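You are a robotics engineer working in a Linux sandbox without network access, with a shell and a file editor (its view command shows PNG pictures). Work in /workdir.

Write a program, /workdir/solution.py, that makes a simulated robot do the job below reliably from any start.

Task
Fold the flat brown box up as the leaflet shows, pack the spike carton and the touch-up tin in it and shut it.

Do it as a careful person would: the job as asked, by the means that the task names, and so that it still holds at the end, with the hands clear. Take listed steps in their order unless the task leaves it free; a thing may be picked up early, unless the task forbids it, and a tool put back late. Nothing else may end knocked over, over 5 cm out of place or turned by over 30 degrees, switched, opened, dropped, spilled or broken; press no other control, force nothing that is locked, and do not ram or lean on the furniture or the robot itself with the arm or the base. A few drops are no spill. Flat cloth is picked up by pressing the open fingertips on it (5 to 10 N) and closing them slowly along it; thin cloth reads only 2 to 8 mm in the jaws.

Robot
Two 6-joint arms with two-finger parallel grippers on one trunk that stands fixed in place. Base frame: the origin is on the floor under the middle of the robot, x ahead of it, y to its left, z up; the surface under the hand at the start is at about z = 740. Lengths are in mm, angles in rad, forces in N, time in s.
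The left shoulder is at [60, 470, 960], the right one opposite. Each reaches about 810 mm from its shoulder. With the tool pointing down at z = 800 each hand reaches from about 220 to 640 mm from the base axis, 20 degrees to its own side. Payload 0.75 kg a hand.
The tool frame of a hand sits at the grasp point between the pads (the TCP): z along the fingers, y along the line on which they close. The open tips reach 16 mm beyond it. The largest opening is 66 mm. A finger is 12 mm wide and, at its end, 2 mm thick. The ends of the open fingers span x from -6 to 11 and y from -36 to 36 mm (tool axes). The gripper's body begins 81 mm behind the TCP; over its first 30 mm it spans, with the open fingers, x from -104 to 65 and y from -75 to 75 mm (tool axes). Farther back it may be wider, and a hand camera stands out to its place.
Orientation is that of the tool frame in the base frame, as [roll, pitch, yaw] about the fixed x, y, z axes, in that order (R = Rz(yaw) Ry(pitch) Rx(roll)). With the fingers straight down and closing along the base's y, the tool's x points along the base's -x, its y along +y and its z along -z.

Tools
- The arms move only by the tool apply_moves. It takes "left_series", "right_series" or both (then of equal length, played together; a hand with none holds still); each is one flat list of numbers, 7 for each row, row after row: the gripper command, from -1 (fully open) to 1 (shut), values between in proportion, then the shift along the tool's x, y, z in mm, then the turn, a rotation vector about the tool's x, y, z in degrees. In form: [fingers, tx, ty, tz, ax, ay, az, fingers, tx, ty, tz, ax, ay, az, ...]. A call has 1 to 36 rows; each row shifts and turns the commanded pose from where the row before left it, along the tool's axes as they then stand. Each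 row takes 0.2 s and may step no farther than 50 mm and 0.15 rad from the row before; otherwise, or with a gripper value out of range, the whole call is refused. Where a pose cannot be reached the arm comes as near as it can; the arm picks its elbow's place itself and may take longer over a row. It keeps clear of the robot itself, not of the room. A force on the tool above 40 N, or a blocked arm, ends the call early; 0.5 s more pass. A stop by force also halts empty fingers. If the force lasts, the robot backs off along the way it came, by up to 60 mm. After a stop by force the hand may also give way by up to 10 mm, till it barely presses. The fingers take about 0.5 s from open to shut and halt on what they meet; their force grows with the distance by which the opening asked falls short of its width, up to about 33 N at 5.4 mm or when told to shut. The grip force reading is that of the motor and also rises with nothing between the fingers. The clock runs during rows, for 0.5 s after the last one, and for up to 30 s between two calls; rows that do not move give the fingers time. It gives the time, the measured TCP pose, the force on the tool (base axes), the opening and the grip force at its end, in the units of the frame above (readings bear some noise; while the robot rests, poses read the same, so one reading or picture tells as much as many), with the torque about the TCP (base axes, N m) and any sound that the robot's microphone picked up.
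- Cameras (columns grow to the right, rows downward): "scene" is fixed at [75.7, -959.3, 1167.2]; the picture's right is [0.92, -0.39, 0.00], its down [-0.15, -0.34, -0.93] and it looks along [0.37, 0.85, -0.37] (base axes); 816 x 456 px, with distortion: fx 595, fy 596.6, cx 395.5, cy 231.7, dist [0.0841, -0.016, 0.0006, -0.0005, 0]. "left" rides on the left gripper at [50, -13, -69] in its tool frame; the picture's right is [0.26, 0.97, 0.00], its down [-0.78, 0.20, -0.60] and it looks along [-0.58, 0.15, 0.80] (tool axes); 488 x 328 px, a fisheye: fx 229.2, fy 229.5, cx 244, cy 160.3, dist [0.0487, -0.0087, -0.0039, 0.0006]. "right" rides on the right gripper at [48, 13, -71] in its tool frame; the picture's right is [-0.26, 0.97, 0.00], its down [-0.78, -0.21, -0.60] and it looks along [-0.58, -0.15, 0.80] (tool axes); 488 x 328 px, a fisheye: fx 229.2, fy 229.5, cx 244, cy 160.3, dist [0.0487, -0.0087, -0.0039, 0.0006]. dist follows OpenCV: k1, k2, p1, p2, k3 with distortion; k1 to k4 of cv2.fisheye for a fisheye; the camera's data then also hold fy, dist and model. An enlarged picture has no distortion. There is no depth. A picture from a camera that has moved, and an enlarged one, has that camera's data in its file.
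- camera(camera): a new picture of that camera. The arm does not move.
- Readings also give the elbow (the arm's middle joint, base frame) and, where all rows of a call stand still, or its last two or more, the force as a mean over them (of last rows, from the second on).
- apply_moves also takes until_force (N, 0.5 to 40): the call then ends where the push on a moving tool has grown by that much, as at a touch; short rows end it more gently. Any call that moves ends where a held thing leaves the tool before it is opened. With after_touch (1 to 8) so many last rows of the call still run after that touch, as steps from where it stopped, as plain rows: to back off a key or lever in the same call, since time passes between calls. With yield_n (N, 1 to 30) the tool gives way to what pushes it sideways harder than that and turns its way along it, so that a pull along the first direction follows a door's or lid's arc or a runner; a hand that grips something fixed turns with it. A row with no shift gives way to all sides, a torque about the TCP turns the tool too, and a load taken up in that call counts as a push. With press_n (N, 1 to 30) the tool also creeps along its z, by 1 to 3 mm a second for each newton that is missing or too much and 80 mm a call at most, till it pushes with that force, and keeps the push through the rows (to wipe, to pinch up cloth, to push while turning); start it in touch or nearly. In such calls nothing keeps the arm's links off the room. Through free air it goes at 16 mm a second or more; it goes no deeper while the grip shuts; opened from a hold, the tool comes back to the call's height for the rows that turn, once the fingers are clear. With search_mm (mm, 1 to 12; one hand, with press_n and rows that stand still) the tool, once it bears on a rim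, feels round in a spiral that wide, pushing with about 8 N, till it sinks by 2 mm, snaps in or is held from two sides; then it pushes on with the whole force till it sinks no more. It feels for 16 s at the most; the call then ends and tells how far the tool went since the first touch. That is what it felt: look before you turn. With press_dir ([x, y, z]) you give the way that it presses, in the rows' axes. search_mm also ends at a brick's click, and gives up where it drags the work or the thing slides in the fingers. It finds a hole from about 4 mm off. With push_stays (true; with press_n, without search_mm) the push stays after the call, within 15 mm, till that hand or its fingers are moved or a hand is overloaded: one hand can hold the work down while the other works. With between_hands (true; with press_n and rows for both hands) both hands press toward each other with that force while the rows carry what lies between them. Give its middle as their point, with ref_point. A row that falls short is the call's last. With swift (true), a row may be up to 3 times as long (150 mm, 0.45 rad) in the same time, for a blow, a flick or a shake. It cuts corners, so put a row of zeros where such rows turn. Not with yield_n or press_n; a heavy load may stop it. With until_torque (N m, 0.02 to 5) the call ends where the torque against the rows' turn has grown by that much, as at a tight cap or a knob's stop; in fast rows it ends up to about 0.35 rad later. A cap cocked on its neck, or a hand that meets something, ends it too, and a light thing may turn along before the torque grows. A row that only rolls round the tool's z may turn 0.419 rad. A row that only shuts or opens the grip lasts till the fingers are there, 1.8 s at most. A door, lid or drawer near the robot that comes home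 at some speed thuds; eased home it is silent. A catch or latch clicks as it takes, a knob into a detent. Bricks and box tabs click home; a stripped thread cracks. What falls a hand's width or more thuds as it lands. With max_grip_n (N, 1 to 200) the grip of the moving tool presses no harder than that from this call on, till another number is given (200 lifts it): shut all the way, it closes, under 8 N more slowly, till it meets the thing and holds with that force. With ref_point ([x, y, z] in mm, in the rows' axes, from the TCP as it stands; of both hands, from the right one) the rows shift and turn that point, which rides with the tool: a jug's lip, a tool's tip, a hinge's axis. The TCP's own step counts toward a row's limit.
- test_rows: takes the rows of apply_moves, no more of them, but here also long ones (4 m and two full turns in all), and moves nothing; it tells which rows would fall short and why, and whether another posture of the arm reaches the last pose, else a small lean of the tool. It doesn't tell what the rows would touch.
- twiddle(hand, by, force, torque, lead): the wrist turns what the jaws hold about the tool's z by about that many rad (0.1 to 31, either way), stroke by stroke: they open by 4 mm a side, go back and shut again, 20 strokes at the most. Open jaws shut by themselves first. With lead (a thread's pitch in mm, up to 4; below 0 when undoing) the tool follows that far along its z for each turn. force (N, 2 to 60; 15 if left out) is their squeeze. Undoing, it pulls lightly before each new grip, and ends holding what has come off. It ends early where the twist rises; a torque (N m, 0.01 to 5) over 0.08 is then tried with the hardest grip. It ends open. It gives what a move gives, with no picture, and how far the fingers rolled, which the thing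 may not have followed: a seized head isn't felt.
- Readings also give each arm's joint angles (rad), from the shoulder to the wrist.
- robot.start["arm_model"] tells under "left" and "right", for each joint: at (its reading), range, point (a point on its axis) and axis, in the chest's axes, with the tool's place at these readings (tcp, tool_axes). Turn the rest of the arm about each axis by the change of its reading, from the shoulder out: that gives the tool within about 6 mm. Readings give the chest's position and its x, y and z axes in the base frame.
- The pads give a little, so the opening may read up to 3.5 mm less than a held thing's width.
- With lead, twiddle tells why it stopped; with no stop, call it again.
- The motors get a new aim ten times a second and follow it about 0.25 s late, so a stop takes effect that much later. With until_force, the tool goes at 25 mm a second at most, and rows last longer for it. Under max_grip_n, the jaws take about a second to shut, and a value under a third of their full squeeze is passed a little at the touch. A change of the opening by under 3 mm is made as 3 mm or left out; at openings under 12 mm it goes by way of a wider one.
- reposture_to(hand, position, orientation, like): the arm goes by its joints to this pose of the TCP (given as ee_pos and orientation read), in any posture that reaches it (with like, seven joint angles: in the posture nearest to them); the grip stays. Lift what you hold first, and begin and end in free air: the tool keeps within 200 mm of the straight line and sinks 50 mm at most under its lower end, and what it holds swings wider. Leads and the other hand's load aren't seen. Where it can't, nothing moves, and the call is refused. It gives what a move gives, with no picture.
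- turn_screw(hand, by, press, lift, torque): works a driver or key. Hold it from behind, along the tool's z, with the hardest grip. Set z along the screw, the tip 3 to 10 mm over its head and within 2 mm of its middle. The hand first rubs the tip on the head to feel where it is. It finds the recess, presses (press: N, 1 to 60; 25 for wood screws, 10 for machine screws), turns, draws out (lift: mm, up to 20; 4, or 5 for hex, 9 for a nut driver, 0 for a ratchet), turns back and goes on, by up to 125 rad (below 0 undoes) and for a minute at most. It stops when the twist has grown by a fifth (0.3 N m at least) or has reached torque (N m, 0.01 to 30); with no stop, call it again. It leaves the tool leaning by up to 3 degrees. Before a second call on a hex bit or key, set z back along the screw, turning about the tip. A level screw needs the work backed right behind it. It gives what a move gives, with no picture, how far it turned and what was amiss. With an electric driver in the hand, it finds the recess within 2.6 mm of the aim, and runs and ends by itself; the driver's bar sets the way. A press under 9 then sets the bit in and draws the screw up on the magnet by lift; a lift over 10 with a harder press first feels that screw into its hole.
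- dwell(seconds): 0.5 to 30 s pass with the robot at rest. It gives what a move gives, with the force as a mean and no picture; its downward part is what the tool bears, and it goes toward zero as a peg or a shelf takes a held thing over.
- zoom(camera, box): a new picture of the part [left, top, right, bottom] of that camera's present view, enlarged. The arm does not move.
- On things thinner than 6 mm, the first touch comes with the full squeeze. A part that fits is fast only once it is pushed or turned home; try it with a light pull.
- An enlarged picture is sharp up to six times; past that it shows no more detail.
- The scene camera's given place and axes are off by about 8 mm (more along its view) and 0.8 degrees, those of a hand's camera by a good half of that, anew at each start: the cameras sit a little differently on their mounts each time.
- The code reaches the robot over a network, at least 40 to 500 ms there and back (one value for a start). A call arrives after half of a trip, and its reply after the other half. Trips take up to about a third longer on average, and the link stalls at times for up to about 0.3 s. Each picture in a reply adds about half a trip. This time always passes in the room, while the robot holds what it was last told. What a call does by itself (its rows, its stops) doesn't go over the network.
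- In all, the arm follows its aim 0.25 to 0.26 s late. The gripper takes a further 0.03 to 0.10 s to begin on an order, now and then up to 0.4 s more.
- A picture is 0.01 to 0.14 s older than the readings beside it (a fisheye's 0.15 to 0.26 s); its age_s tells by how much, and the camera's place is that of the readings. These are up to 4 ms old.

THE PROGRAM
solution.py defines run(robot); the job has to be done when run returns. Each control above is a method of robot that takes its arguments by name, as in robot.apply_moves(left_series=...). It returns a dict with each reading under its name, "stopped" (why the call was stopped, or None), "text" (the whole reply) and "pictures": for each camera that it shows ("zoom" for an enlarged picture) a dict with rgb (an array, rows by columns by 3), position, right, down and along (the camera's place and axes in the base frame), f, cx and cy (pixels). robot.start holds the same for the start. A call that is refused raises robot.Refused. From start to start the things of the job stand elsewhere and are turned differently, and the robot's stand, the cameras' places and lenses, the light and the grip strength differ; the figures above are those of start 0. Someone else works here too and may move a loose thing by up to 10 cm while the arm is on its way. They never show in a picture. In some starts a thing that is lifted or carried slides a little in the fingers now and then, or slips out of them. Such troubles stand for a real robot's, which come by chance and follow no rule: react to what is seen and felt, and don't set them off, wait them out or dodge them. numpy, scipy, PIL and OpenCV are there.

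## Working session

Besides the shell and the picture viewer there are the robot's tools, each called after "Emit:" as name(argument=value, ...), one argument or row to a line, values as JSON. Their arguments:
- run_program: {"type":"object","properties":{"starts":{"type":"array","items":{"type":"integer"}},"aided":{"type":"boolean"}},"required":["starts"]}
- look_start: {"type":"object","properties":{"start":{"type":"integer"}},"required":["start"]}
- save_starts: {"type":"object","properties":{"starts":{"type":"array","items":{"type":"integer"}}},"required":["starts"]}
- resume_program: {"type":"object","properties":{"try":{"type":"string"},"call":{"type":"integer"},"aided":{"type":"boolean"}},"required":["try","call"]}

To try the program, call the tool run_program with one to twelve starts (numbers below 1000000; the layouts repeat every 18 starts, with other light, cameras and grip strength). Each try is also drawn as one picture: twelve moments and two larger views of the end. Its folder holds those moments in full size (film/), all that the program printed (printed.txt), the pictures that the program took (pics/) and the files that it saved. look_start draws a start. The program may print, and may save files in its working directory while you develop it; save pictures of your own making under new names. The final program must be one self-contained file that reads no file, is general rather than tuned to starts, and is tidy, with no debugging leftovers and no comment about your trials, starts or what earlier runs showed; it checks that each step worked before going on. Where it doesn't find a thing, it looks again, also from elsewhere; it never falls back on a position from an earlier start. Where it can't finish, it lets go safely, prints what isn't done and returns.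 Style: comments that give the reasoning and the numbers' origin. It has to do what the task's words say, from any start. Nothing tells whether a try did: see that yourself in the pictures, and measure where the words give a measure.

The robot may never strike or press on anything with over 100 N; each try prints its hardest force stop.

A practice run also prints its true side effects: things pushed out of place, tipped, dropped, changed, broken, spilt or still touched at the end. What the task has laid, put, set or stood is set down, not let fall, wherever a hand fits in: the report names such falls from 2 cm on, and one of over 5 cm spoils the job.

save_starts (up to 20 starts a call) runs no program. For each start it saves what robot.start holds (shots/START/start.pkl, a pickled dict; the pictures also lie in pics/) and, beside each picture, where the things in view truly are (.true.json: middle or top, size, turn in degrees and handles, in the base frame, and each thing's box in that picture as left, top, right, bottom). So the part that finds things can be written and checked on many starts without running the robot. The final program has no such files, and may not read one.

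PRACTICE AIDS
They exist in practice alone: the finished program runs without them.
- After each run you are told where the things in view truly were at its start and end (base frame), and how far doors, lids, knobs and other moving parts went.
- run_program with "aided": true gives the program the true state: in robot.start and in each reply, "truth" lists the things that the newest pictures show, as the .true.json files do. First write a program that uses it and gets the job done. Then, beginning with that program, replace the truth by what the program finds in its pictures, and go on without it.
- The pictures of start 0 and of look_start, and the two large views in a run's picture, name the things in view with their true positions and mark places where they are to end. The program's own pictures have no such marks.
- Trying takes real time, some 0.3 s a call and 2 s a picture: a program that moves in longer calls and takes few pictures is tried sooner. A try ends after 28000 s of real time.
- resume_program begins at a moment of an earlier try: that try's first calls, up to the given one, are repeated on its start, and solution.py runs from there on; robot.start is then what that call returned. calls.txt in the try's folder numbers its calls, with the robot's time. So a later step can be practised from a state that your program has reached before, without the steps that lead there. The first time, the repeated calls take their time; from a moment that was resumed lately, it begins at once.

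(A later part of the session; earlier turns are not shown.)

```bash
cd /workdir; cat src/i_plan2.py src/j_worker.py
```

```text
# ---------------------------------------------------------------- moving the box and the items

# Where the box's floor should lie for each kind of work (x, y, yaw), found by searching the margins
# above. The first two hold whichever way the lid points; the others are mirrored if it points left.
STATIONS = {'near side': (415, -50, 14), 'far side': (357, -105, 4), 'ears': (372, 2, 0), 'lid': (398, 120, 0), 'shut': (400, 15, 0)}
SIDES_UP = {'side+': 90, 'side-': 90}
TRAY = {**SIDES_UP, **dict.fromkeys(('front', 'top', 'inner', 'front ear+', 'front ear-', 'back ear+', 'back ear-'), 90)}
SHAPES = {'near side': {}, 'far side': {}, 'ears': SIDES_UP, 'lid': TRAY, 'shut': TRAY}
MIDDLE = pose(np.eye(3), [0, 70, 0])


def station(name, B):
    x, y, yaw = STATIONS[name]
    if B[1, 1] < 0:
        return on_table(x, y, 180 + yaw)
    return on_table(x, y, yaw) if 'side' in name else on_table(x, -y, -yaw)


def gliding(A, B, share):
    """The box on its way from A to B, turning about the middle of the blank."""
    return between(A @ MIDDLE, B @ MIDDLE, share) @ inv(MIDDLE)


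def plan_slide(B, angles, things, to):
    """For each hand a spot on the flat-lying card to press on, and the hand's orientation (base frame).

    Two hands steer the blank; one can only drag it, which is the last resort."""
    ys = [170, 230] + ([140, 270] if angles['floor'] > 10 else [-30, 20, 110] + [-110] * (angles['front'] < 5))
    pairs = [(u, v) for u in ys for v in ys if (125 if angles['floor'] > 10 else 190) < v - u < 290]
    hands = HANDS if B[1, 1] < 0 else HANDS[::-1]
    places = [gliding(B, to, share) for share in (0, 0.5, 1)]
    points = [np.vstack([xf(P, card(angles)), things]) for P in places]
    best = -15.0, None
    for choice in [dict(zip(hands, each)) for each in pairs] + [{h: y} for h in HANDS for y in ys]:
        m, balls, found = AMPLE if len(choice) == 2 else -2, None, {}
        for hand, y in choice.items():
            tips = [xf(P, [0, y, CARD]) for P in places]
            k, R = poker(hand, tips, points, balls, best[0]) if m > best[0] else (m, None)
            if R is None:
                break
            m, balls, found[hand] = min(m, k), [body(hand, pose(R, tip - TIP * R[:, 2]), SHUT) for tip in tips], (y, R)
        else:
            best = max(best, (m, found), key=lambda entry: entry[0])
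    return best


def plan_carry(name, start, targets, points):
    """Hand, grip (the tool in the item's frame) and the item's poses on the way to one of the targets.

    The item stays level, and as low as the things under its way allow, in case it slips."""
    grips, costs = [], []
    for tilt, side, flip in product((0, -12, 12, -22, 22, -32, 32), (0, -7, 7) if name == CARTON else (0,), (1, -1)):
        z = rot([1, 0, 0], side) @ lean([1, 0], tilt)
        grips.append(tip_pose([7 * z[0], 0, 5 + abs(side) / 2], z, [0, flip, 0]))
        costs.append(abs(tilt) / 8 + 1.5 * abs(side))
    ways, efforts, share = [], [], np.r_[0, np.linspace(0, 1, 11), 1]
    for target, bow in product(targets, (0, -0.2, 0.2, -0.4, 0.4)):
        line = target[:3, 3] - start[:3, 3]
        path = start[:3, 3] + np.outer(share, line) + np.outer(bow * np.sin(np.pi * share), cross(UP, line))
        under = cdist(path[:, :2], points[:, :2]) < (68 if name == CARTON else 52)
        height = np.where(under, points[:, 2], TABLE + CARD).max(1) + 11
        path[1:-1, 2] = np.max([height[:-2], height[1:-1], height[2:]], 0)
        yaws = [(place_of(start)[2], place_of(target)[2])] if name == CARTON else product(range(0, 180, 30), range(0, 360, 30))
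        for first, last in yaws:
            for turn in (last - first) % 360, (last - first) % 360 - 360:
                if abs(turn) <= (250 if name == CARTON else 120):
                    c, s = cs(first + share * turn)
                    way = np.tile(np.eye(4), (len(share), 1, 1))
                    way[:, 0, 0], way[:, 0, 1], way[:, 1, 0], way[:, 1, 1], way[:, :3, 3] = c, -s, s, c, path
                    ways.append(way)
                    efforts.append(abs(turn) / 60 + 3 * abs(bow) + (path[:, 2].mean() - TABLE) / 15)
    best, tools = (-15.0, None), np.array(ways)[:, None] @ np.array(grips)[:, None]
    cost = np.add.outer(efforts, costs)
    for hand in HANDS:
        bound = np.minimum(ease(hand, tools).min(-1), 25) - cost
        for k in np.argsort(-bound, None)[:150]:
            i, j = np.unravel_index(k, bound.shape)
            if bound[i, j] > best[0] and np.abs(np.diff(joints(hand, tools[i, j])[5])).max() < 150:
                balls = body(hand, tools[i, j], OPEN)
                m = min(bound[i, j], min(room(balls).min(), gap(balls, points).min() + 15) - cost[i, j])
                best = max(best, (m, (hand, grips[j], ways[i])), key=lambda entry: entry[0])
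    return best


def berths(B, name, carton):
    """Where an item may go in the box; the tin takes the side that the carton has left."""
    if name == CARTON:
        return [B @ pose(rot(UP, yaw), [x, 12, CARD]) for x in (-26, 26) for yaw in (-90, 90)]
    return [B @ pose(np.eye(3), [-35 * np.sign((inv(B) @ carton)[0, 3]), 12, CARD])]


def plan_pack(B, angles, things, name, start, carton):
    things = things[cdist(things[:, :2], xf(start, ITEM_POINTS[name])[:, :2]).min(1) > 1]
    return plan_carry(name, start, berths(B, name, carton), np.vstack([xf(B, card(angles)), things]))


def distance_map(points):
    """For each cell of the bench its distance from the nearest of these points."""
    cells = np.stack(np.meshgrid(BENCH_X, BENCH_Y, indexing='ij'), -1)
    return np.float32(KDTree(points[:, :2]).query(cells)[0])


def parking_places(name, start, slack):
    """Poses at which the item lies where `slack` is largest and that a hand reaches, the best first."""
    cells = np.stack(np.meshgrid(BENCH_X, BENCH_Y, indexing='ij'), -1)
    far = np.linalg.norm(cells - SHOULDER['left' if start[1, 3] > -60 else 'right'][:2], axis=-1)
    cost = np.maximum(far - 570, 0) / 8 + np.linalg.norm(cells - start[:2, 3], axis=-1) / 80
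    u, v = np.meshgrid(*[np.arange(-55, 56, 5)] * 2, indexing='ij')
    found = []
    for yaw in range(0, 180, 30) if name == CARTON else [0]:
        c, s = cs(yaw)
        shape = (abs(c * u + s * v) <= 48) & (abs(c * v - s * u) <= 26) if name == CARTON else np.hypot(u, v) <= 28
        score = np.minimum(cv2.erode(slack, np.uint8(shape)), 10) - cost
        for _ in range(2 if name == CARTON else 4):
            best = np.unravel_index(score.argmax(), score.shape)
            found.append((score[best], on_table(*cells[best], yaw)))
            score[np.linalg.norm(cells - cells[best], axis=-1) < 40] = -999
    return sorted(found, key=lambda entry: -entry[0])

# ---------------------------------------------------------------- looking and getting about

NO_FORCE = np.zeros(3)


class Worker:
    """What all steps share: the state of the box, looking, moving between places, holding the card down."""

    def __init__(self, robot):
        self.arms = Arms(robot)
        self.sight = Sight(robot, self.arms)
        self.go, self.aim, self.tip = self.arms.go, self.arms.aim, self.arms.tip
        self.angles = dict.fromkeys(PANELS, 0.0)
        self.items, self.fixtures, self.bench = {}, np.zeros((0, 3)), None

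    @property
    def B(self):
        return self.arms.frame

    def note(self, *words):
        pass

    def things(self, but=None):
        """Points of all that stands on the bench beside the box."""
        return np.vstack([self.fixtures] + [xf(T, ITEM_POINTS[name]) for name, T in self.items.items() if name != but])

    def obstacles(self, but=None):
        return np.vstack([xf(self.B, card(self.angles)), self.things(but)])

    # ---- looking

    def survey(self, places):
        """Both hands look from high above the bench, and so does the scene camera."""
        views = []
        for tip, toward, tilt, closing in places:
            flips = {h: np.array([1, 1 if h == 'left' else -1, 1]) for h in HANDS}
            self.go({h: (inv(self.B) @ tip_pose(tip * f + TABLE * UP, lean(toward * f[:2], tilt), closing * f[[1, 0, 2]]), OPEN)
                     for h, f in flips.items()}, swing=True, step=40, hold=1)
            views += [self.sight.view(h) for h in HANDS]
        return views + [self.sight.view('scene')]

    def find(self, views):
        """Searches the whole bench for the box. End for end it looks much alike, so both ways are fitted."""
        coarse = search_box(views[:4] + views[-1:], self.angles, np.arange(260, 620, 25), np.arange(-350, 251, 25), np.arange(0, 360, 12))
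        best = 0.0, None
        for guess in coarse, place_of(on_table(*coarse) @ MIDDLE @ on_table(0, 0, 180) @ inv(MIDDLE)):
            near = [value + np.arange(-3, 4) * step for value, step in zip(guess, (10, 10, 3))]
            self.sight.expect(search_box(views, self.angles, *near), 20, 5)
            x, P, _, quality = self.sight.fit(views, self.angles, {}, (34, 24, 16, 10, 6, 4))
            best = max(best, (agreement(quality), (x, P)), key=lambda entry: entry[0])
        if best[0] < 0.6:
            raise Trouble('the box is not to be seen')
        self.sight.accept(*best[1], views)

    def read_angles(self, views, names):
        pass

    def look(self, cameras, changed=(), mm=1.0, deg=0.3):
        """Takes new pictures and brings the box's place and its angles up to date."""
        views = [self.sight.view(name) for name in cameras]
        self.sight.loosen(mm, deg)
        self.read_angles(views, changed)
        doubts = {name: 3.0 for name, angle in self.angles.items() if abs(angle) > 2}
        x, P, angles, quality = self.sight.fit(views, self.angles, doubts, (30, 20, 12, 8, 5, 4) if mm > 8 else (16, 10, 6, 4))
        self.note('look', cameras, quality, x, angles)
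        if agreement(quality) < 0.5:
            raise Trouble('the box is not where it was')
        self.sight.accept(x, P, views)
        return views

    # ---- moving

    def aside(self, hand):
        """A place out of the other hand's way."""
        side = 1 if hand == 'left' else -1
        return inv(self.B) @ tip_pose([370, 330 * side, TABLE + 190], lean([1, 0], 5), [140 * side, 310, 0])

    def over(self, hand, T, points, within):
        """The pose T, lifted clear of what stands within that distance, and drawn in if that is out of reach."""
        tip = tip_of(self.B @ T)
        top = points[np.linalg.norm(points[:, :2] - tip[:2], axis=1) < within, 2].max(initial=TABLE + 25)
        inward = self.B[:3, :3].T @ unit((SHOULDER[hand] - tip) * [1, 1, 0])
        tries = [moved(rise(T, max(0, top + 40 - tip[2])), k * inward) for k in range(0, 61, 10)]
        return max(tries, key=lambda P: min(ease(hand, self.B @ P), 4))

    def clearance(self, way, openings, points):
        """The least margin along a list of poses for both hands, which are passed by the joints."""
        worst = 99.0
        for a, b in zip(way, way[1:]):
            balls = {}
            for h in HANDS:
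                ends = joints(h, self.B @ a[h]), joints(h, self.B @ b[h])
                balls[h] = body(h, np.array([tool_at(h, q) for q in np.linspace(*ends, 9)[1:]]), openings[h])
                if a[h] is not b[h]:
                    worst = min(worst, room(balls[h]).min(), gap(balls[h], points).min(), balls[h][:, 0, 2].min() - TABLE - 30)
            worst = min(worst, *(gap(left, right) - 5 for left, right in zip(*balls.values())))
        return worst

    def travel(self, goals):
        """Lifts the hands and swings them over their goals, which are (pose, opening)."""
        points, here = self.obstacles(), {h: self.aim(h) for h in HANDS}
        openings = {h: goals[h][1] if h in goals else self.arms.opening[h] for h in HANDS}
        mix = lambda left, right: {'left': left['left'], 'right': right['right']}
        best = -999.0, None
        for within in 90, 250:
            a, b, c = ({h: self.over(h, where(h), points, within) if h in goals else here[h] for h in HANDS}
                       for where in (here.get, lambda h: goals[h][0], self.aside))
            for way in [a, b], [a, mix(b, a), b], [a, mix(a, b), b], [a, mix(c, a), mix(c, b), b], [a, mix(a, c), mix(b, c), b], [a, c, b]:
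                if best[0] < 8:
                    best = max(best, (self.clearance(way, openings, points), way), key=lambda entry: entry[0])
        self.note('travel', best[0])
        first, *rest = best[1]
        if any(apart(first[h], here[h], 1, 1) > 1 for h in goals):
            self.go({h: first[h] for h in goals}, push=dict.fromkeys(goals, NO_FORCE), step=20)
        self.go({h: [(poses[h], openings[h]) for poses in rest] for h in goals}, swing=True, step=40, hold=1)

    def reach(self, goals, eye):
        """Travels, looks with that hand's camera to aim anew, and lowers the hands onto their goals."""
        self.travel(goals)
        before = self.B
        self.look([eye])
        if apart(before, self.B, 14, 4) > 1:
            raise Trouble('the box has moved')
        self.go(goals, step=20, free=True)

    def hold(self, hand, force):
        """Comes down gently, then presses the card onto the bench."""
        self.go({hand: self.aim(hand)}, press=3, along=-UP, hold=6)
        self.go({hand: [self.aim(hand)] * 6}, press=force, along=-UP, hold=6)
        self.note('hold', hand)

    def release(self, hand):
        """Takes off the sideways push first and the weight slowly, or the fingertip would drag the card."""
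        self.go({hand: [self.aim(hand)] * 2}, push={hand: self.arms.force(hand) * UP})
        self.go({hand: [rise(self.aim(hand), z) for z in (1, 2, 3, 4, 6, 8)]}, push={hand: NO_FORCE})
        self.go({hand: rise(self.aim(hand), 30)}, step=10, free=True)

    def trace(self, hand, keys, **options):
        """One call for each key pose, so that the card has time to give."""
        for key in keys:
            self.go({hand: key}, **options)
            self.note('.', hand)

    def inspect(self, hands, changed=(), mm=4.0, deg=1.5):
        """Lifts the hands off the work and looks at what came of it."""
        points = self.obstacles()
        self.go({h: rise(self.over(h, self.aim(h), points, 90), 15) for h in hands}, push=dict.fromkeys(hands, NO_FORCE), step=20, hold=1)
        return self.look([*hands[:1], 'scene'], changed, mm, deg)

    # ---- moving the box and the items

    def slide(self, to):
        """Presses on the flat card with 8 N a hand, at which the fingertips just hold, and takes it along."""
        m, spots = plan_slide(self.B, self.angles, self.things(), to)
        if not spots:
            raise Trouble('the box is out of reach')
        self.note('slide', m, place_of(to), {h: y for h, (y, _) in spots.items()})
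        B = self.B
        at = lambda h, P: inv(B) @ pose(spots[h][1], xf(P, [0, spots[h][0], CARD]) - TIP * spots[h][1][:, 2])
        self.reach({h: (rise(at(h, B), 12), SHUT) if h in spots else (self.aside(h), OPEN) for h in HANDS}, next(iter(spots)))
        self.go({h: self.aim(h) for h in spots}, press=3, hold=5)
        self.go({h: [self.aim(h)] * 3 for h in spots}, press=8, hold=4)
        off = {h: np.r_[(self.tip(h) - tip_of(at(h, B)))[:2], (self.aim(h) - at(h, B))[2, 3]] for h in spots}
        self.go({h: [moved(at(h, gliding(B, to, share)), off[h]) for share in (0.2, 0.4, 0.6, 0.8, 1)] for h in spots},
                push={h: 3 * unit(tip_of(at(h, to)) - tip_of(at(h, B)) + 1e-6) for h in spots}, step=8, press=8)
        lag = {h: (tip_of(self.aim(h)) - self.tip(h)) * [1, 1, 0] for h in spots}
        if max(map(np.linalg.norm, lag.values())) > 4:
            self.go({h: moved(self.aim(h), lag[h]) for h in spots}, step=4, hold=2, press=8)
        here = {h: moved(self.aim(h), self.tip(h) - tip_of(self.aim(h))) for h in spots}
        self.go({h: [rise(here[h], z) for z in (2, 4, 8)] for h in spots}, push=dict.fromkeys(spots, NO_FORCE), step=14)
        self.go({h: rise(here[h], 40) for h in spots}, step=14, free=True)
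        self.sight.suppose(self.B @ inv(B) @ to if len(spots) == 2 else moved(B, (to - B)[:3] @ [0, next(iter(spots.values()))[0], 0, 1]))
        self.inspect(list(spots), mm=15, deg=5)

    def see_item(self, name, hand, within):
        """Looks for an item near its last place with a hand's camera."""
        found = locate_item([self.sight.view(hand)], name, self.items[name][:3, 3], within)
        self.note('item', name, found)
        if found is None:
            raise Trouble(f'the {name} is not where it was')
        moved_by, self.items[name] = np.linalg.norm((found - self.items[name])[:2, 3]), found
        return moved_by

    def carry(self, name, targets):
        """Takes an item to one of the targets (base frame) and sets it down."""
        width = ITEM_WIDTH[name]
        for _ in range(3):
            m, plan = plan_carry(name, self.items[name], targets, self.obstacles(name))
            if not plan:
                raise Trouble(f'the {name} is out of reach')
            hand, grip, way = plan
            self.note('carry', name, m, hand, place_of(way[-1]))
            self.travel({hand: (inv(self.B) @ rise(way[0] @ grip, 75), OPEN), OTHER[hand]: (self.aside(OTHER[hand]), OPEN)})
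            before = self.items[name]
            if self.see_item(name, hand, 120) < 15 and (name == TIN or apart(before, self.items[name], 99, 8) < 1):
                break
        change = self.items[name] @ inv(before) if name == CARTON else pose(np.eye(3), (self.items[name] - before)[:3, 3])
        tools = [inv(self.B) @ T @ grip for T in [change @ way[0], change @ way[1], *way[2:]]]
        self.go({hand: rise(tools[0], 28)}, step=15, free=True)
        self.go({hand: rise(tools[0], self.lies_on_card(name) * CARD)}, step=8, free=True)
        self.go({hand: SHUT}, hold=2, max_grip_n=20)
        self.note('grip', hand)
        if abs(self.arms.width(hand) - width + 1) > 4:
            raise Trouble(f'the {name} is not in the jaws')
        self.go({hand: tools[1:-1]}, step=20, carrying=True, free=True)
        self.items[name] = way[-1]
        self.go({hand: rise(tools[-1], 6)}, step=8, carrying=True, free=True)
        self.go({hand: self.aim(hand)}, press=2, along=-UP, hold=5, carrying=True)
        self.note('down', hand)
        self.go({hand: [min(width + 10, OPEN)] * 2}, push={hand: NO_FORCE}, max_grip_n=200)
        self.go({hand: rise(self.aim(hand), 80)}, step=12, hold=1)
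        self.see_item(name, hand, 60)

    def lies_on_card(self, name):
        return cdist(xf(self.B, card(self.angles, above=-9))[:, :2], xf(self.items[name], ITEM_POINTS[name])[:, :2]).min() < 10

    def make_room(self, first):
        """Parks the items where they are out of the way of the box at this station and at all later ones."""
        names = list(STATIONS)[list(STATIONS).index(first):]
        stops = [self.B] + [station(name, self.B) for name in names]
        outlines = [card(SHAPES[name], above=-9)[::2] for name in names]
        passed = [xf(gliding(A, B, share), outline) for A, B, outline in zip(stops, stops[1:], outlines) for share in (0, 0.25, 0.5, 0.75)]
        # At a station the fingers work up to 30 mm beyond the card's edge.
        slack = np.minimum(distance_map(np.vstack(passed)) - 15, distance_map(np.vstack(list(map(xf, stops[1:], outlines)))) - 32)
        for name in CARTON, TIN:
            cells = (xf(self.items[name], ITEM_POINTS[name])[:, [1, 0]] - [BENCH_Y[0], BENCH_X[0]]) / 5
            if pick(slack, cells).min() > -6 or self.angles['back'] > 10:
                continue
            other = TIN if name == CARTON else CARTON
            space = np.min([slack, self.bench - 10, distance_map(xf(self.items[other], ITEM_POINTS[other])) - 25], 0)
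            best = -99.0, None
            for score, place in parking_places(name, self.items[name], space)[:6]:
                targets = [place, place @ pose(rot(UP, 180), 0)] if name == CARTON else [place]
                if score > best[0]:
                    m = plan_carry(name, self.items[name], targets, self.obstacles(name))[0]
                    best = max(best, (score + min(m - 5, 0), targets), key=lambda entry: entry[0])
            self.note('park', name, best[0])
            self.carry(name, best[1])
```

```bash
cd /workdir; cat src/k_job.py src/l_run.py; cat dev/z_dev.py dev/x3.py dev/mk.sh dev/lg.sh dev/sum.sh dev/off2.py
```

```text
# ---------------------------------------------------------------- the job, step by step

TRIES = 2


class Job(Worker):
    """A crease keeps about 0.6 of the angle to which it is bent and held for 3 s, so all are bent too far."""

    def begin(self):
        views = self.survey(SURVEY)
        for h in HANDS:
            self.sight.mount([view for view in views if view.name == h])
        self.find(views)
        for name in CARTON, TIN:
            self.items[name] = locate_item(views, name)
        self.bench, self.fixtures = bench_map(views, np.vstack([xf(self.B, card({}, above=-9)), self.things()]))

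    def ready(self, plan, where, need):
        """The plan for a step; unless it has that margin where the box lies, the box is moved to its station."""
        self.make_room(where)
        for tries in range(4):
            m, how = plan(self.B, self.angles, self.things())
            to = station(where, self.B)
            if m >= need or apart(self.B, to, 8, 2.5) < 1 or tries == 3:
                break
            self.slide(to) if self.angles['back'] < 10 else self.lower(to)
        self.note('plan', m, how)
        if not how:
            raise Trouble('out of reach')
        return how

    def feel_bench(self, hand, at, out, tilt):
        """Sets the outer fingertip on the bench and takes the height from that."""
        self.go({hand: self.aim(hand)}, press=4, along=-UP, hold=12)
        at.level += self.tip(hand)[2] - tip_of(at(out, 0, tilt)[0])[2]
        self.note('level', at.level)

    def fold(self, name, where, force, presses, peak=135):
        """Folds a side, a wing or the flap up.

        No fingertip gets under flat card. Pushed hard at the edge it holds by friction, though, and lifts
        the panel far enough for the crease to keep a bend. Then it goes behind and sweeps the panel over."""
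        hand, at, holder = self.ready(partial(plan_fold, name=name), where, 6)
        other, out, r = OTHER[hand], at.out, at.depth
        self.reach({hand: at(r + 12, 18), other: (rise(holder, 22), SHUT)}, hand)
        self.hold(other, 24)
        if self.angles[name] < 10:
            self.feel_bench(hand, at, r, 12)
            self.go({hand: at(r - 1, 0)}, press=3, along=-UP, push={hand: -0.45 * force * out}, step=1.5, hold=2)
            at.level += self.tip(hand)[2] - tip_of(at(r, 0)[0])[2]
            self.note('edge', hand)
            self.go({hand: at(r - 3, 0), other: self.aim(other)}, step=0.5, hold=1,
                    push={hand: -force * out, other: self.arms.force(other) + 0.5 * force * out})
            self.note('push', hand)
            lift = ((2, 4), (5, 5), (8, 6), (11, 7), (14, 8), (17, 9), (20, 9), (24, 9), (28, 9), (33, 9), (39, 8), (46, 6))
            self.go({hand: [at.arc(angle, r - inward, 2) for angle, inward in lift]}, step=2.6, hold=3,
                    push={hand: -force * (cs(35)[0] * out + cs(35)[1] * UP) + 5 * UP})
            self.note('lifted', hand)
            self.go({hand: at.arc(50, r + 2, 4)}, push={hand: -2 * out}, step=2)
            self.go({hand: at(r + 14, 30)}, push={hand: NO_FORCE}, step=10, free=True)
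        self.go({hand: at(r + 10, 5)}, step=10)
        self.note('set', hand)
        r -= 14
        self.go({hand: [at.arc(angle, r) for angle in range(15, 76, 10)]}, push={hand: -4 * out}, step=10)
        # Past the upright the jaws close, so that the inner finger stays off the card.
        sweep = [at.arc(angle, r, 0, np.interp(angle, [75, 135], [12, 30]), np.interp(angle, [85, 125], [OPEN, 25]))
                 for angle in range(85, peak + 1, 10)]
        self.go({hand: sweep}, push={hand: -5 * unit(UP + out)}, step=10, hold=0 if presses else 18)
        self.note('over', hand)
        for newtons, rows in presses:
            self.go({hand: [self.aim(hand)] * 3}, press=newtons, along=-UP - 0.5 * out, hold=rows)
            self.note('pressed', hand)
        self.go({hand: sweep[:0:-1]}, push={hand: NO_FORCE}, step=5)
        self.go({hand: [at(26, r + 4), at(36, r + 4), at(36, 75)]}, step=10, free=True)
        self.release(other)
        self.inspect([hand, other], [name] + [ear + name[-1] for ear in ('front ear', 'back ear') if name.startswith('side')])

    def ear(self, name):
        """Pushing an ear would bend the side instead, so the jaws take it and turn it about its crease."""
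        hand, grip, holder = self.ready(partial(plan_ear, name=name), 'ears', 6)
        other, start = OTHER[hand], float(np.clip(self.angles[name], -27, 90))
        self.reach({hand: (grip(start, 0), OPEN), other: (rise(holder, 22), SHUT)}, hand)
        self.hold(other, 15)
        start = max(start, -6)
        self.go({hand: [(grip(max(start - 12, self.angles[name]), 0), 30), (grip(start, 0), SHUT)]}, hold=2)
        self.note('grip', hand)
        self.go({hand: [grip(angle, 3 * (angle > 60)) for angle in np.arange(141, start, -7)[::-1]]}, turn=8, hold=22)
        self.note('over', hand)
        self.go({hand: [grip(angle, 6) for angle in range(134, 83, -7)] + [26]}, turn=8, hold=2)
        self.release(other)
        self.inspect([hand, other], [name, 'side' + name[-1]])

    def prise(self):
        """Gives the front wall its first bend.

        With three creases in a row it would buckle under a push that is hard enough to lift it by friction.
        So one hand lifts the tray while the other puts a fingertip under the edge."""
        hand, at, grip = self.ready(plan_prise, 'ears', 6)
        other = OTHER[hand]
        self.reach({hand: at(116, 14, 36), other: (rise(grip, 30), 40)}, hand)
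        self.go({other: grip}, step=10, free=True)
        self.go({other: SHUT}, hold=2)
        self.note('grip', other)
        self.go({hand: at(114, 4, 36), other: about(np.array([0, 200.0, 0]), rot([1, 0, 0], -6)) @ grip}, step=5, free=True)
        self.note('raised', hand, other)
        self.go({hand: at(88, 4, 36)}, step=8)
        self.note('under', hand)
        self.go({other: grip}, step=5)
        self.go({other: [self.aim(other)] * 3}, press=10, along=-UP, hold=4)
        self.note('down', hand, other)
        self.trace(hand, [at(*key, 36) for key in ((82, 16), (74, 32), (63, 47), (50, 60))], push={hand: 2 * (UP - at.out)}, step=4)
        self.go({hand: self.aim(hand)}, hold=10)
        self.note('held', hand, other)
        self.go({hand: [at(*key, 36) for key in ((74, 32), (90, 16), (122, 14))]}, push={hand: NO_FORCE}, step=10)
        self.go({other: [self.aim(other)] * 3 + [40]}, push={other: NO_FORCE}, hold=2)
        self.inspect([hand, other], ['front', 'top', 'inner'])

    def front(self):
        """Raises the front wall and rolls the inner wall over the ears and down.

        Of two creases in a row, the one that breaks first takes all the bend. The wall top's has to be
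        that one, or the inner wall comes down short of its slots."""
        hand, at, holder = self.ready(plan_front, 'ears', 6)
        other, out = OTHER[hand], at.out
        keys = lambda *each: [at(*key) for key in each]
        self.reach({hand: at(124, 14, 30), other: (rise(holder, 22), SHUT)}, hand)
        self.hold(other, 20)
        if self.angles['top'] < 35:
            self.go({hand: at(122, 6, 30)}, free=True)
            self.trace(hand, keys((84, 7, 30), (68, 17, 30), (50, 30, 28), (33, 50, 24, 60), (20, 72, 22, 50), (4, 80, 20, 45)),
                       push={hand: -3 * out}, step=6)
            self.trace(hand, keys((-6, 80, 20, 45), (-14, 77, 20, 45), (-22, 72, 20, 45)), push={hand: -7 * out - 3 * UP}, step=4)
            self.trace(hand, keys((-28, 64, 20, 45), (-30, 57, 20, 45)), push={hand: -2 * out - 8 * UP}, step=4, hold=4)
            self.trace(hand, keys((-20, 56, 20, 45), (-10, 56, 20, 45)), push={hand: 2 * out - 8 * UP}, step=4, hold=6)
            self.go({hand: keys((0, 75, 20, 45), (25, 95, 20, 45), (25, 115, 20, 45), (85, 105, 40, 50))}, push={hand: NO_FORCE}, step=14)
        self.go({hand: keys((95, 60, 40, 50), (90, 37, 40, 50))}, step=14)
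        self.note('back', hand)
        # One fingertip raises the front wall while the other rolls the inner wall down; then both pinch.
        self.trace(hand, [at(away, 36, 40, 50) for away in (30, 18, 9)], push={hand: -3 * out - UP}, step=6)
        self.trace(hand, keys((7, 34, 30, 50), (6, 31, 20, 50)), push={hand: -2 * out - 4 * UP}, step=4, turn=4)
        self.trace(hand, keys((4, 26, 12, 42), (3, 18, 5, 36), (3, 10, 0, 32), (3, 9, 0, 25)), push={hand: -out - 4 * UP}, step=3, turn=4)
        self.go({hand: keys((3, 10, 0, 20), (2, 11, 0, 14), (2, 12, 0, SHUT))}, push={hand: NO_FORCE}, hold=5)
        self.note('pinch', hand)
        self.go({hand: SHUT}, hold=2, max_grip_n=14)
        self.note('eased', hand)
        # Sliding down the pinched wall, the inner finger drags the tabs into their slots.
        for newtons, rows in (10, 4), (18, 8):
            self.go({hand: [self.aim(hand)] * 3}, press=newtons, along=-UP, hold=rows)
            self.note('drag', hand)
        self.go({hand: [self.aim(hand)] * 3}, push={hand: NO_FORCE})
        self.go({hand: 40}, hold=3, max_grip_n=200)
        self.note('open', hand)
        self.release(other)
        self.inspect([hand, other], ['front', 'top', 'inner'])

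    def lock(self):
        """Presses the wall top level with the flank of the shut fingers, so that the tabs click home."""
        hand, at = self.ready(plan_lock, 'ears' if self.angles['back'] < 10 else 'shut', 6)
        self.reach({hand: (at(-60, 72), SHUT), OTHER[hand]: (self.aside(OTHER[hand]), OPEN)}, hand)
        for newtons, rows in (3, 14), (8, 6), (14, 6), (19, 10):
            self.go({hand: [self.aim(hand)] * 3}, press=newtons, along=-UP, hold=rows)
            self.note('press', hand)
        self.release(hand)
        self.inspect([hand], ['top', 'inner'])

    def tip_tray(self):
        """Bends the back wall's crease: the wall is held down and the tray is tipped up against it.

        The box then rests on its lid, so that wings and flap can be folded on the bench."""
        hand, R, holder = self.ready(plan_tip, 'lid', 99)
        other, forward = OTHER[hand], np.array([0.0, 1, 0])
        at = lambda tray, out: pose(R, on_front(tray, out) - TIP * R[:, 2])
        self.reach({hand: (at(0, 20), SHUT), other: (rise(holder, 22), SHUT)}, hand)
        self.hold(other, 18)
        self.go({hand: at(0, 3)}, step=5, free=True)
        self.go({hand: [self.aim(hand)] * 3}, press=5, along=forward, hold=4)
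        trays = [0, 15, 30, 45, 60, 75, 90, 90, 75, 60, 45]
        for start, end in zip(trays, trays[1:]):
            # The push leads the wall's normal by 12 degrees, which keeps the fingertip from sliding off.
            c, s = cs((start + end) / 2 + 12)
            self.go({hand: moved(self.aim(hand), on_front(end) - on_front(start))}, press=6 if end >= start else 3, step=5,
                    along=c * forward - s * UP, push={hand: 1.5 * (end > start) * (s * forward + c * UP)}, hold=15 * (start == end))
            self.note('tray', hand)
        self.go({hand: moved(self.aim(hand), 30 * (UP - forward))}, push={hand: NO_FORCE}, step=8)
        self.release(other)
        self.angles['floor'] = 36.0
        self.inspect([hand, other], ['floor', 'back'])

    def lower(self, to=None):
        """Takes the tray by a side wall, lays it down, which raises the lid, and moves the box if need be."""
        change = np.eye(4) if to is None else inv(self.B) @ to
        m, plan = plan_lower(self.B, self.angles, self.things(), change)
        if not plan:
            raise Trouble('the tray is out of reach')
        (hand, grip), tray = plan, self.angles['floor']
        at = lambda angle: placed({'floor': angle})['floor'] @ grip
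        self.reach({hand: (at(tray) @ pose(np.eye(3), [0, 0, -35]), 50), OTHER[hand]: (self.aside(OTHER[hand]), OPEN)}, hand)
        self.go({hand: at(tray)}, step=10, free=True)
        self.go({hand: SHUT}, hold=3)
        self.note('grip', hand)
        self.trace(hand, [at(share * tray) for share in (0.67, 0.33, 0) if tray > 3], step=8, turn=4, free=True)
        if to is not None:
            self.go({hand: change @ at(0)}, step=8, turn=3, free=True)
            self.sight.suppose(self.B @ change)
        self.go({hand: 40}, hold=3)
        self.angles.update(floor=0.0, back=self.angles['back'] + 0.9 * tray)
        self.inspect([hand], ['floor', 'back'], 10, 4)

    def pack(self, name):
        """The carton goes lengthwise to one side, the tin beside it, both well behind where the flap tucks in."""
        self.ready(partial(plan_pack, name=name, start=self.items[name], carton=self.items[CARTON]), 'shut', 3)
        self.carry(name, berths(self.B, name, self.items[CARTON]))

    def packed(self, name):
        x, y, _ = xf(inv(self.B) @ self.items[name], ITEM_POINTS[name]).T
        return abs(x).max() < 69 and y.min() > -50 and y.max() < 70

    def shut(self):
        """One hand brings the lid over from behind; the other keeps the box from sliding, then tucks the flap in."""
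        rear, fork_at, bar = self.ready(plan_shut, 'shut', 8)
        hand = OTHER[rear]
        self.reach({rear: (fork_at(on_lid(self.angles['back'], 0, 135) + [0, 30, -20]), OPEN), hand: (bar(-107, 42, 45), SHUT)}, hand)
        self.go({hand: bar(-87, 42, 45)}, step=5, free=True)
        self.note('ready', hand, rear)
        closing = (45, 7, 135), (60, 8, 130), (74, 9, 120), (86, 11, 85), (90, 16, 65), (90, 28, 62), (90, 42, 60)
        self.go({rear: [fork_at(on_lid(*key)) for key in closing]}, step=6, hold=3, free=True)
        self.note('close', rear)
        self.go({rear: [fork_at(on_lid(90, lid, 58)) for lid in (52, 63)]}, step=3, hold=6, free=True)
        self.note('close', rear)
        top, forward = self.aim(rear), np.array([0.0, -1, 0])
        tuck = lambda lid, flap: bar(*on_flap(lid, flap)[1:], 45)
        self.go({hand: [bar(-110, 50, 45), bar(-112, 122, 45), tuck(62, self.angles['flap'] - 25)]}, step=10, free=True)
        self.note('up', hand, rear)
        # The fingertip stays on one spot of the flap while the lid comes down; a sliding one would jam it.
        for lid, flap, force in (62, 75, 1), (62, 92, 3), (64, 108, 5), (69, 110, 5), (74, 110, 5), (78, 108, 5):
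            lower = rise(top, 51 * (np.tan(np.radians(90 - lid)) - np.tan(np.radians(28))))
            self.go({hand: tuck(lid, flap), rear: lower}, push={hand: -force * forward, rear: force * forward}, step=3, hold=1, free=True)
            self.note('tuck', hand, rear)
        self.go({hand: bar(-86, 66, 45), rear: self.aim(rear)}, push={hand: NO_FORCE, rear: NO_FORCE}, step=4)
        self.note('let go', hand, rear)
        self.go({hand: [bar(-102, 80, 45), bar(-102, 115, 35), bar(-47, 110, 20)]}, step=12, free=True)
        self.go({hand: bar(-47, 80, 20)}, step=6)
        for newtons in 3, 6:
            self.go({hand: [self.aim(hand)] * 3}, press=newtons, along=-UP, hold=14)
            self.note('press', hand)
        self.go({rear: moved(self.aim(rear), [0, 40, 50])}, push={rear: NO_FORCE}, step=8)
        self.release(hand)
        self.angles.update(back=90.0, lid=90.0, flap=90.0)
        self.inspect([hand, rear], ['back', 'lid'], 10, 4)

    def steps(self):
        """(what, whether it is done, how), in the leaflet's order."""
        a = self.angles
        near, far = ('-', '+') if self.B[1, 1] > 0 else ('+', '-')
        for tag, where in (near, 'near side'), (far, 'far side'):
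            yield where, lambda: a['side' + tag] > 83, partial(self.fold, 'side' + tag, where, 15, ((12, 4), (18, 32)))
        for name in 'back ear' + near, 'back ear' + far, 'front ear' + near, 'front ear' + far:
            yield name, lambda: a[name] > 68, partial(self.ear, name)
        yield 'front bent', lambda: a['front'] > 10, self.prise
        yield 'front wall', lambda: a['front'] > 75 and a['top'] + a['inner'] > 160, self.front
        yield 'tabs', lambda: 'click' in self.arms.heard, self.lock
        yield 'back wall', lambda: a['floor'] + a['back'] > 20, self.tip_tray
        for name in 'wing' + near, 'wing' + far:
            yield name, lambda: a[name] > 86, partial(self.fold, name, 'lid', 14, ((6, 4), (9, 16)))
        yield 'flap', lambda: a['flap'] > 50, partial(self.fold, 'flap', 'lid', 14, (), 105)
        yield 'lid up', lambda: a['floor'] < 8, lambda: self.lower(station('shut', self.B))
        yield 'tabs again', lambda: a['top'] > 84, self.lock
        for name in CARTON, TIN:
            yield name, lambda: self.packed(name), partial(self.pack, name)
        yield 'lid shut', lambda: a['lid'] > 80, self.shut

    # ---- the whole job

    def recover(self):
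        """Lets go, lifts the hands and looks at everything anew."""
        for h in HANDS:
            try:
                if self.arms.opening[h] == SHUT and self.arms.width(h) > 1:
                    self.go({h: min(self.arms.width(h) + 24, OPEN)}, hold=2, max_grip_n=200)
                self.go({h: rise(self.aim(h), 25)}, push={h: NO_FORCE}, step=6)
                self.go({h: self.over(h, self.aim(h), self.obstacles(), 120)}, step=12)
            except Trouble:
                pass
        self.travel({h: (self.aside(h), OPEN) for h in HANDS})
        views = self.survey(SURVEY)
        self.read_angles(views, list(PANELS))
        self.find(views)
        for name in CARTON, TIN:
            found = locate_item(views, name)
            self.note('item', name, found)
            if found is not None:
                self.items[name] = found

    def work(self):
        for what, done, how in self.steps():
            for _ in range(TRIES):
                if done():
                    break
                self.note('step', what)
                try:
                    how()
                except Trouble as trouble:
                    self.note('trouble', trouble)
                    self.recover()
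            if not done():
                raise Trouble(f'not done: {what}')
        self.travel({h: (self.aside(h), OPEN) for h in HANDS})

# ================================================================ development only
import pickle, time, traceback
np.set_printoptions(precision=1, suppress=True, linewidth=200)
TRUE = {'front': 'front wall', 'top': 'wall top', 'inner': 'inner wall', 'back': 'back wall', 'lid': 'lid', 'flap': 'lid flap',
        'side+': 'right side', 'side-': 'left side', 'front ear+': 'right front ear', 'front ear-': 'left front ear',
        'back ear+': 'right back ear', 'back ear-': 'left back ear', 'wing+': 'right lid wing', 'wing-': 'left lid wing'}
SHORT = {'front': 'FW', 'top': 'WT', 'inner': 'IW', 'back': 'BW', 'lid': 'L', 'flap': 'LF', 'side+': 'S+', 'side-': 'S-', 'front ear+': 'fe+', 'front ear-': 'fe-', 'back ear+': 'be+', 'back ear-': 'be-', 'wing+': 'W+', 'wing-': 'W-', 'floor': 'T'}
def log(*a):
    with open('log.txt', 'a') as f: print(*a, file=f)
def I(v): return '(' + ','.join('%d' % round(float(k)) for k in v) + ')'
class Spy:
    def __init__(s, robot):
        s.robot, s.start, s.T, s.n, s.shots, s.last = robot, robot.start, {}, 0, [], robot.start; s.take(robot.start)
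    def take(s, r):
        for t in r.get('truth') or []: s.T[t['name'].replace('flat brown box ', '')] = t
    def __getattr__(s, name):
        def call(*a, **k):
            r = getattr(s.robot, name)(*a, **k); s.n += 1; s.take(r)
            if name == 'camera':
                s.shots.append(dict(n=s.n, name=k['camera'], picture=r['pictures'][k['camera']], angles=s.angles(), place=s.place(), T=dict(s.T),
                                    read={q: s.last[q] for q in s.last if q.endswith(('_ee_pos', '_orientation', '_gripper_width'))}))
            elif name != 'zoom': s.last = r
            return r
        return call
    def angles(s):
        if 'flat brown box' not in s.T: return None
        a = {n: s.T[t]['now'] for n, t in TRUE.items() if t in s.T}; a['floor'] = float(s.T['flat brown box']['tilt'])
        if 'back' in a: a['back'] -= a['floor']
        return a
    def place(s):
        b = s.T.get('flat brown box')
        if not b: return None
        if b['tilt'] > 3 and 'back wall' in s.T:
            w = s.T['back wall']; yaw = np.degrees(np.arctan2(w['axis'][1], w['axis'][0]))
            return np.r_[np.array(w['pivot'][:2]) - 81.5 * np.array(cs(yaw + 90)), yaw]
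        return np.array([*b['centre'][:2], b['yaw']])
    def save(s): pickle.dump(s.shots, open('shots.pkl', 'wb'))
import glob, copy
CFG = dict(resume=None, stop=None, truth=True, quiet=())
class Stop(Exception): pass
class Dev(Job):
    def __init__(s, spy):
        s.spy, s.shown, s.states, s.t0 = spy, {}, {}, time.time()
        if CFG['resume']:
            run, n = CFG['resume']; d = sorted(glob.glob(f'/workdir/runs/{run}*'))[-1]
            st = pickle.load(open(d + '/states.pkl', 'rb'))[n]; spy.start = st['arms']['reply']; spy.last = spy.start
            Job.__init__(s, spy); spy.n = n; spy.T = st['T']; s.first = CFG.get('first', st['what'])
            s.arms.__dict__.update(st['arms']); s.sight.__dict__.update(st['sight']); s.__dict__.update(st['job'])
        else: Job.__init__(s, spy); s.first = None
    def keep(s, what):
        s.states[s.spy.n] = copy.deepcopy(dict(what=what, T=s.spy.T, arms={k: v for k, v in s.arms.__dict__.items() if k != 'robot'},
            sight={k: v for k, v in s.sight.__dict__.items() if k not in ('robot', 'arms')},
            job={k: v for k, v in s.__dict__.items() if k not in ('spy', 'shown', 'states', 't0', 'arms', 'sight', 'go', 'aim', 'tip', 'first')}))
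    def steps(s):
        on = s.first is None
        for step in Job.steps(s):
            on = on or step[0] == s.first
            if step[0] == CFG['stop']: s.keep(step[0]); log(s.spy.n, 'STOP', step[0]); raise Stop()
            if on: yield step
    def status(s):
        a = s.spy.angles(); out = []
        if a:
            for k, v in a.items():
                if abs(v - s.shown.get(k, 0)) > 1.5: out.append('%s=%d' % (SHORT[k], round(v))); s.shown[k] = v
            p = s.spy.place(); q = s.shown.get('place')
            if q is None or np.hypot(*(p - q)[:2]) > 1.5 or abs((p[2] - q[2] + 180) % 360 - 180) > 0.7:
                out.append('box' + I(p) + ('' if q is None else 'd' + I(place_of(inv(on_table(*q)) @ on_table(*p))))); s.shown['place'] = p
            for name in CARTON, TIN:
                if name in s.spy.T:
                    t = s.spy.T[name]; c = np.r_[t.get('centre', t.get('top')), t.get('yaw', 0) * (name == CARTON), t.get('tilt', 0)]
                    if np.abs(c - s.shown.get(name, 0)).max() > 2: out.append(name[-3:] + I(c)); s.shown[name] = c
        if s.arms.heard != s.shown.get('heard', ''): out.append('HEARD ' + s.arms.heard[len(s.shown.get('heard', '')):]); s.shown['heard'] = s.arms.heard
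        return ' '.join(out)
    def note(s, what, *w):
        if what == 'step': s.keep(w[0]); log('\n%d ==== %s  t=%.0f real=%.0f' % (s.spy.n, w[0], s.arms.reply['t'], time.time() - s.t0)); return
        if what == 'travel' and w[0] >= 8: return
        if what == 'look':
            cams, q, x, ang = w; p = s.spy.place(); a = s.spy.angles()
            txt = '%s %s' % (''.join(c[0] for c in cams), ','.join('%.2f/%d' % k for k in q))
            if p is not None: txt += ' err' + I(np.r_[(x[:3] - p)[:2], (x[2] - p[2] + 180) % 360 - 180])
            txt += ' d' + I(place_of(inv(s.B) @ on_table(*x[:3])))
            if a: txt += ''.join(' %s%+d' % (SHORT[k], round(v - a[k])) for k, v in ang.items() if k in a and abs(v - a[k]) > 3.5)
        elif what == 'plan':
            how = w[1]; txt = 'm=%.0f ' % w[0]
            if how: txt += how[0] + ''.join(' along%s side%d flip%d' % (I(k.origin[:2]), k.side, k.flip) for k in how if isinstance(k, Across))
        else:
            txt = ''
            for k in w:
                if isinstance(k, str) and k in HANDS:
                    txt += ' %s%s%s w%d f%s' % (k[0].upper(), I(s.tip(k)), I(s.tip(k) - tip_of(s.aim(k))), round(s.arms.width(k)), I(s.B[:3, :3].T @ s.arms.reply[k + '_ft_force']))
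                elif isinstance(k, np.ndarray): txt += ' ' + I(place_of(k) if k.ndim == 2 else k)
                else: txt += ' %.1f' % k if isinstance(k, float) else ' ' + str(k)
        log(s.spy.n, what, txt.strip(), '|', s.status())
    def read_angles(s, views, names):
        if CFG['truth']: s.angles.update({k: v if abs(v) > 1.5 else 0.0 for k, v in s.spy.angles().items()})
        else: Job.read_angles(s, views, names)
def run(robot):
    spy = Spy(robot); J = Dev(spy)
    try:
        if not CFG['resume']:
            J.begin(); log('begin', I(place_of(J.B)), {k[-3:]: None if T is None else I(place_of(T)) for k, T in J.items.items()}, '|', J.status())
        J.work(); log('DONE', J.status())
    except Stop: pass
    except Exception: log(traceback.format_exc()[-1200:])
    spy.n in J.states or J.keep('end'); log('end n=%d t=%.0f real=%.0f' % (spy.n, J.arms.reply['t'], time.time() - J.t0))
    pickle.dump(J.states, open('states.pkl', 'wb')); spy.save()
#!/bin/bash
# mk.sh ["python for CFG.update(...)"] [extra dev file]: src/* plus dev parts -> solution.py
cd /workdir; cat src/[a-z]_*.py dev/z_dev.py dev/x3.py $2 > solution.py; echo "CFG.update($1)" >> solution.py; python3 -m py_compile solution.py
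#!/bin/bash
# lg.sh [n runs]: logs of the newest runs
for d in $(ls -d /workdir/runs/*/ | sort | tail -${1:-1}); do echo $d; cut -c1-${W:-200} $d/log.txt; grep -A30 Traceback $d/printed.txt; done
#!/bin/bash
# sum.sh RUN: one line per start
for d in $(ls -d /workdir/runs/$1_*/ | sort -V); do echo -n "$(basename $d): "; grep -E "====|trouble|^end|Error|Trouble:|^DONE" $d/log.txt | sed -E 's/ +t=[0-9]+ real=[0-9]+$//; s/^[0-9]+ ==== //; s/ \|.*//; s/\(the readings.*//; s/ side//; s/back ear/be/; s/front ear/fe/; s/spike //; s/touch-up //; s/stopped in row [0-9]+ //; s/the force on the tool passed its limit at//' | cut -c1-90 | tr '\n' ';'; echo; done
"""Offline access to a run's shots with the saved filter state: load(run) -> shots; mkview(shot, state)"""
import sys, glob, pickle, time, json
sys.path.insert(0, '/workdir/dev')
from mont import mont
open('/tmp/all.py', 'w').write(''.join(open(f).read() for f in sorted(glob.glob('/workdir/src/[a-z]_*.py'))))
exec(compile(open('/tmp/all.py').read(), '/tmp/all.py', 'exec'))
np.set_printoptions(precision=1, suppress=True, linewidth=200)
def I(v): return '(' + ','.join('%d' % round(float(k)) for k in v) + ')'
class FA:
    def __init__(s): s.frame = np.eye(4); s.offset = {h: np.zeros(6) for h in HANDS}; s.cur = None
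    def read(s, h): r = s.cur['read']; return pose(Rotation.from_euler('xyz', r[h + '_orientation']).as_matrix(), r[h + '_ee_pos'])
    def camera(s, camera): return {'pictures': {camera: s.cur['picture']}}
class Run:
    def __init__(s, run):
        s.dir = sorted(glob.glob(f'/workdir/runs/{run}*'))[-1]; s.shots = pickle.load(open(s.dir + '/shots.pkl', 'rb')); s.states = pickle.load(open(s.dir + '/states.pkl', 'rb'))
    def sight(s, n):
        k = max([k for k in s.states if k < n] or [min(s.states)]); st = s.states[k]; A = FA(); S = Sight(A, A)
        S.__dict__.update(pickle.loads(pickle.dumps(st['sight']))); return S, st
    def view(s, shot, S=None):
        S = S or s.sight(shot['n'])[0]; S.arms.cur = shot; return S.view(shot['name'])
```

```bash
cd /workdir
dev/sum.sh 080; for s in 0 10; do echo; echo start $s; cut -c1-220 runs/080_start$s/log.txt | head -60; done
```

```text
080_start0: near;38 trouble (left hand):  42 N ;near;73 trouble (left hand):  40 N ;<run_path>.Trouble: not done: near;end n=88;
080_start1: near;15 trouble the carton is not in the jaws;near;33 trouble the carton is not where it was;<run_path>.Trouble: not done: near;end n=48;
080_start4: near;far;be-;be+;fe-;fe+;front bent;front wall;back wall;wing-;wing+;flap;lid up;tabs again;350 trouble the box is not where it was;tabs again;368 trouble the box is not where it was;<run_path>.Trouble: not done: tabs again;end n=383;
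080_start5: near;41 trouble (left hand):  40 N ;near;far;be+;be-;fe+;fe-;front bent;front wall;back wall;wing+;wing-;flap;lid up;tabs again;carton;tin;lid shut;DONE ;end n=448;
080_start7: near;near;far;116 trouble out of reach;far;164 trouble out of reach;<run_path>.Trouble: not done: far;end n=179;
080_start8: near;39 trouble (left hand):  42 N ;near;far;be-;be+;fe-;fe+;front bent;front wall;back wall;wing-;wing+;flap;lid up;tabs again;419 trouble the box is not where it was;tabs again;437 trouble the box is not where it was;<run_path>.Trouble: not done: tabs again;end n=452;
080_start10: near;15 trouble (left hand):  40 N ;near;59 trouble (left hand):  44 N ;<run_path>.Trouble: not done: near;end n=74;
080_start11: near;32 trouble the tin is not where it was;near;49 trouble the tin is not where it was;<run_path>.Trouble: not done: near;end n=64;
080_start13: near;32 trouble the tin is not where it was;near;49 trouble the tin is not where it was;<run_path>.Trouble: not done: near;end n=64;
080_start15: near;45 trouble out of reach;near;<run_path>.Trouble: not done: near;end n=78;
080_start16: near;far;be-;be+;fe-;fe+;front bent;front wall;back wall;wing-;wing+;flap;lid up;tabs again;375 trouble the box is not where it was;tabs again;393 trouble the box is not where it was;<run_path>.Trouble: not done: tabs again;end n=408;
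080_start17: near;50 trouble (left hand):  40 N ;near;76 trouble the carton is not where it was;<run_path>.Trouble: not done: near;end n=91;

start 0
begin (352,-204,-157) {'ton': '(419,84,36)', 'tin': '(306,103,0)'} | box(348,-198,-157) ton(417,92,750,35,0) tin(304,113,750,0,0)

10 ==== near side  t=10 real=18
10 park spike carton 5.1 | 
10 carry spike carton 22.1 L(-124,-289,170)(1,0,0) w66 f(-3,7,-1) (575,180,0) | 
12 item spike carton (421,85,36) | 
15 grip L(-178,-241,3)(0,-2,-2) w49 f(2,-8,1) | 
18 down L(-357,-263,4)(0,2,0) w49 f(2,-3,3) | ton(572,186,751,0,1)
21 item spike carton (575,176,0) | 
21 park touch-up tin -4.4 | 
21 carry touch-up tin 19.3 L(-356,-265,80)(1,0,-4) w60 f(0,1,-4) (595,90,0) | 
23 item touch-up tin (300,104,0) | 
26 grip L(-76,-303,4)(0,1,-1) w52 f(-1,-6,1) | tin(305,110,751,0,0)
29 down L(-343,-172,4)(-1,1,0) w52 f(1,-1,4) | tin(600,96,751,0,0)
32 item touch-up tin (597,87,0) | 
32 slide 31.5 (415,-50,-166) {'left': -110, 'right': 170} | 
34 look l 0.94/85 err(3,-4,0) d(0,-3,0) | 
38 trouble stopped in row 25 (left hand): the force on the tool passed its limit at 42 N (the readings are from after the stop); the commanded pose is now the measured one | box(369,-133,-150)d(-45,-52,7)
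53 item spike carton (571,179,-2) | 
53 item touch-up tin (601,92,0) | 

53 ==== near side  t=89 real=112
53 slide 34.0 (415,-50,-166) {'left': -110, 'right': 170} | 
55 look l 0.99/96 err(4,-1,0) d(0,-2,0) | 
65 look ls 0.98/113,1.00/256 err(4,-1,0) d(3,0,2) | box(407,-48,-165)d(-75,-55,-15)
65 plan m=16 right along(86,0) side0 flip1 | 
67 look r 0.94/122 err(2,-2,1) d(2,0,0) | 
70 hold L(-8,-19,4)(1,-3,0) w0 f(3,-9,30) | 
71 level -1.2 | 
72 edge R(107,4,6)(1,6,0) w66 f(13,7,7) | 
73 trouble stopped in row 5 (left hand): the force on the tool passed its limit at 40 N (the readings are from after the stop); the commanded pose is now the measured one | box(412,-47,-164)d(-5,0,1)
88 item spike carton (573,181,-2) | 
88 item touch-up tin (603,94,0) | 
Traceback (most recent call last):
  File "solution.py", line 1788, in run
    J.work(); log('DONE', J.status())
    ~~~~~~^^
  File "solution.py", line 1684, in work
    raise Trouble(f'not done: {what}')
<run_path>.Trouble: not done: near side

end n=88 t=151 real=202

start 10
begin (515,-232,3) {'ton': '(326,105,57)', 'tin': '(475,235,0)'} | box(515,-237,2) ton(329,101,750,56,0) tin(479,228,750,0,0)

10 ==== near side  t=11 real=20
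10 park spike carton 3.6 | 
10 carry spike carton 20.3 L(-150,368,165)(0,-1,-1) w66 f(6,-5,-1) (600,230,90) | 
12 item spike carton (326,104,57) | 
15 trouble stopped in row 3 (left hand): the force on the tool passed its limit at 40 N (the readings are from after the stop); the commanded pose is now the measured one | ton(287,52,750,59,0)
31 item spike carton (285,58,60) | 
31 item touch-up tin (475,237,0) | 

31 ==== near side  t=45 real=52
31 park spike carton 2.9 | 
31 carry spike carton 20.5 L(-150,360,166)(-2,1,-4) w66 f(5,-5,-1) (600,230,90) | 
33 item spike carton (285,55,58) | 
36 grip L(-217,293,5)(0,-1,0) w49 f(-3,3,3) | 
39 down L(109,453,4)(2,0,0) w49 f(-11,3,6) | ton(605,225,750,90,0)
42 item spike carton (602,232,92) | 
42 park touch-up tin -4.0 | 
42 carry touch-up tin 19.1 L(108,455,80)(1,2,-4) w60 f(2,-1,-4) (625,125,120) | 
44 item touch-up tin (474,233,0) | 
47 grip L(-19,459,4)(-1,-2,-1) w51 f(-1,1,3) | 
50 down L(130,350,4)(0,3,0) w51 f(-2,2,3) | tin(625,124,751,0,0)
53 item touch-up tin (623,130,0) | 
53 slide 23.7 (415,-50,14) {'right': -30, 'left': 230} | 
55 look r 0.88/94 err(0,7,1) d(0,0,0) | 
59 trouble stopped in row 27 (left hand): the force on the tool passed its limit at 44 N (the readings are from after the stop); the commanded pose is now the measured one | box(459,-154,11)d(-53,85,9)
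74 item spike carton (603,235,92) | box(460,-156,11)d(1,-2,0)
74 item touch-up tin (623,134,0) | 
Traceback (most recent call last):
  File "solution.py", line 1788, in run
    J.work(); log('DONE', J.status())
    ~~~~~~^^
  File "solution.py", line 1684, in work
    raise Trouble(f'not done: {what}')
<run_path>.Trouble: not done: near side

end n=74 t=126 real=152
```

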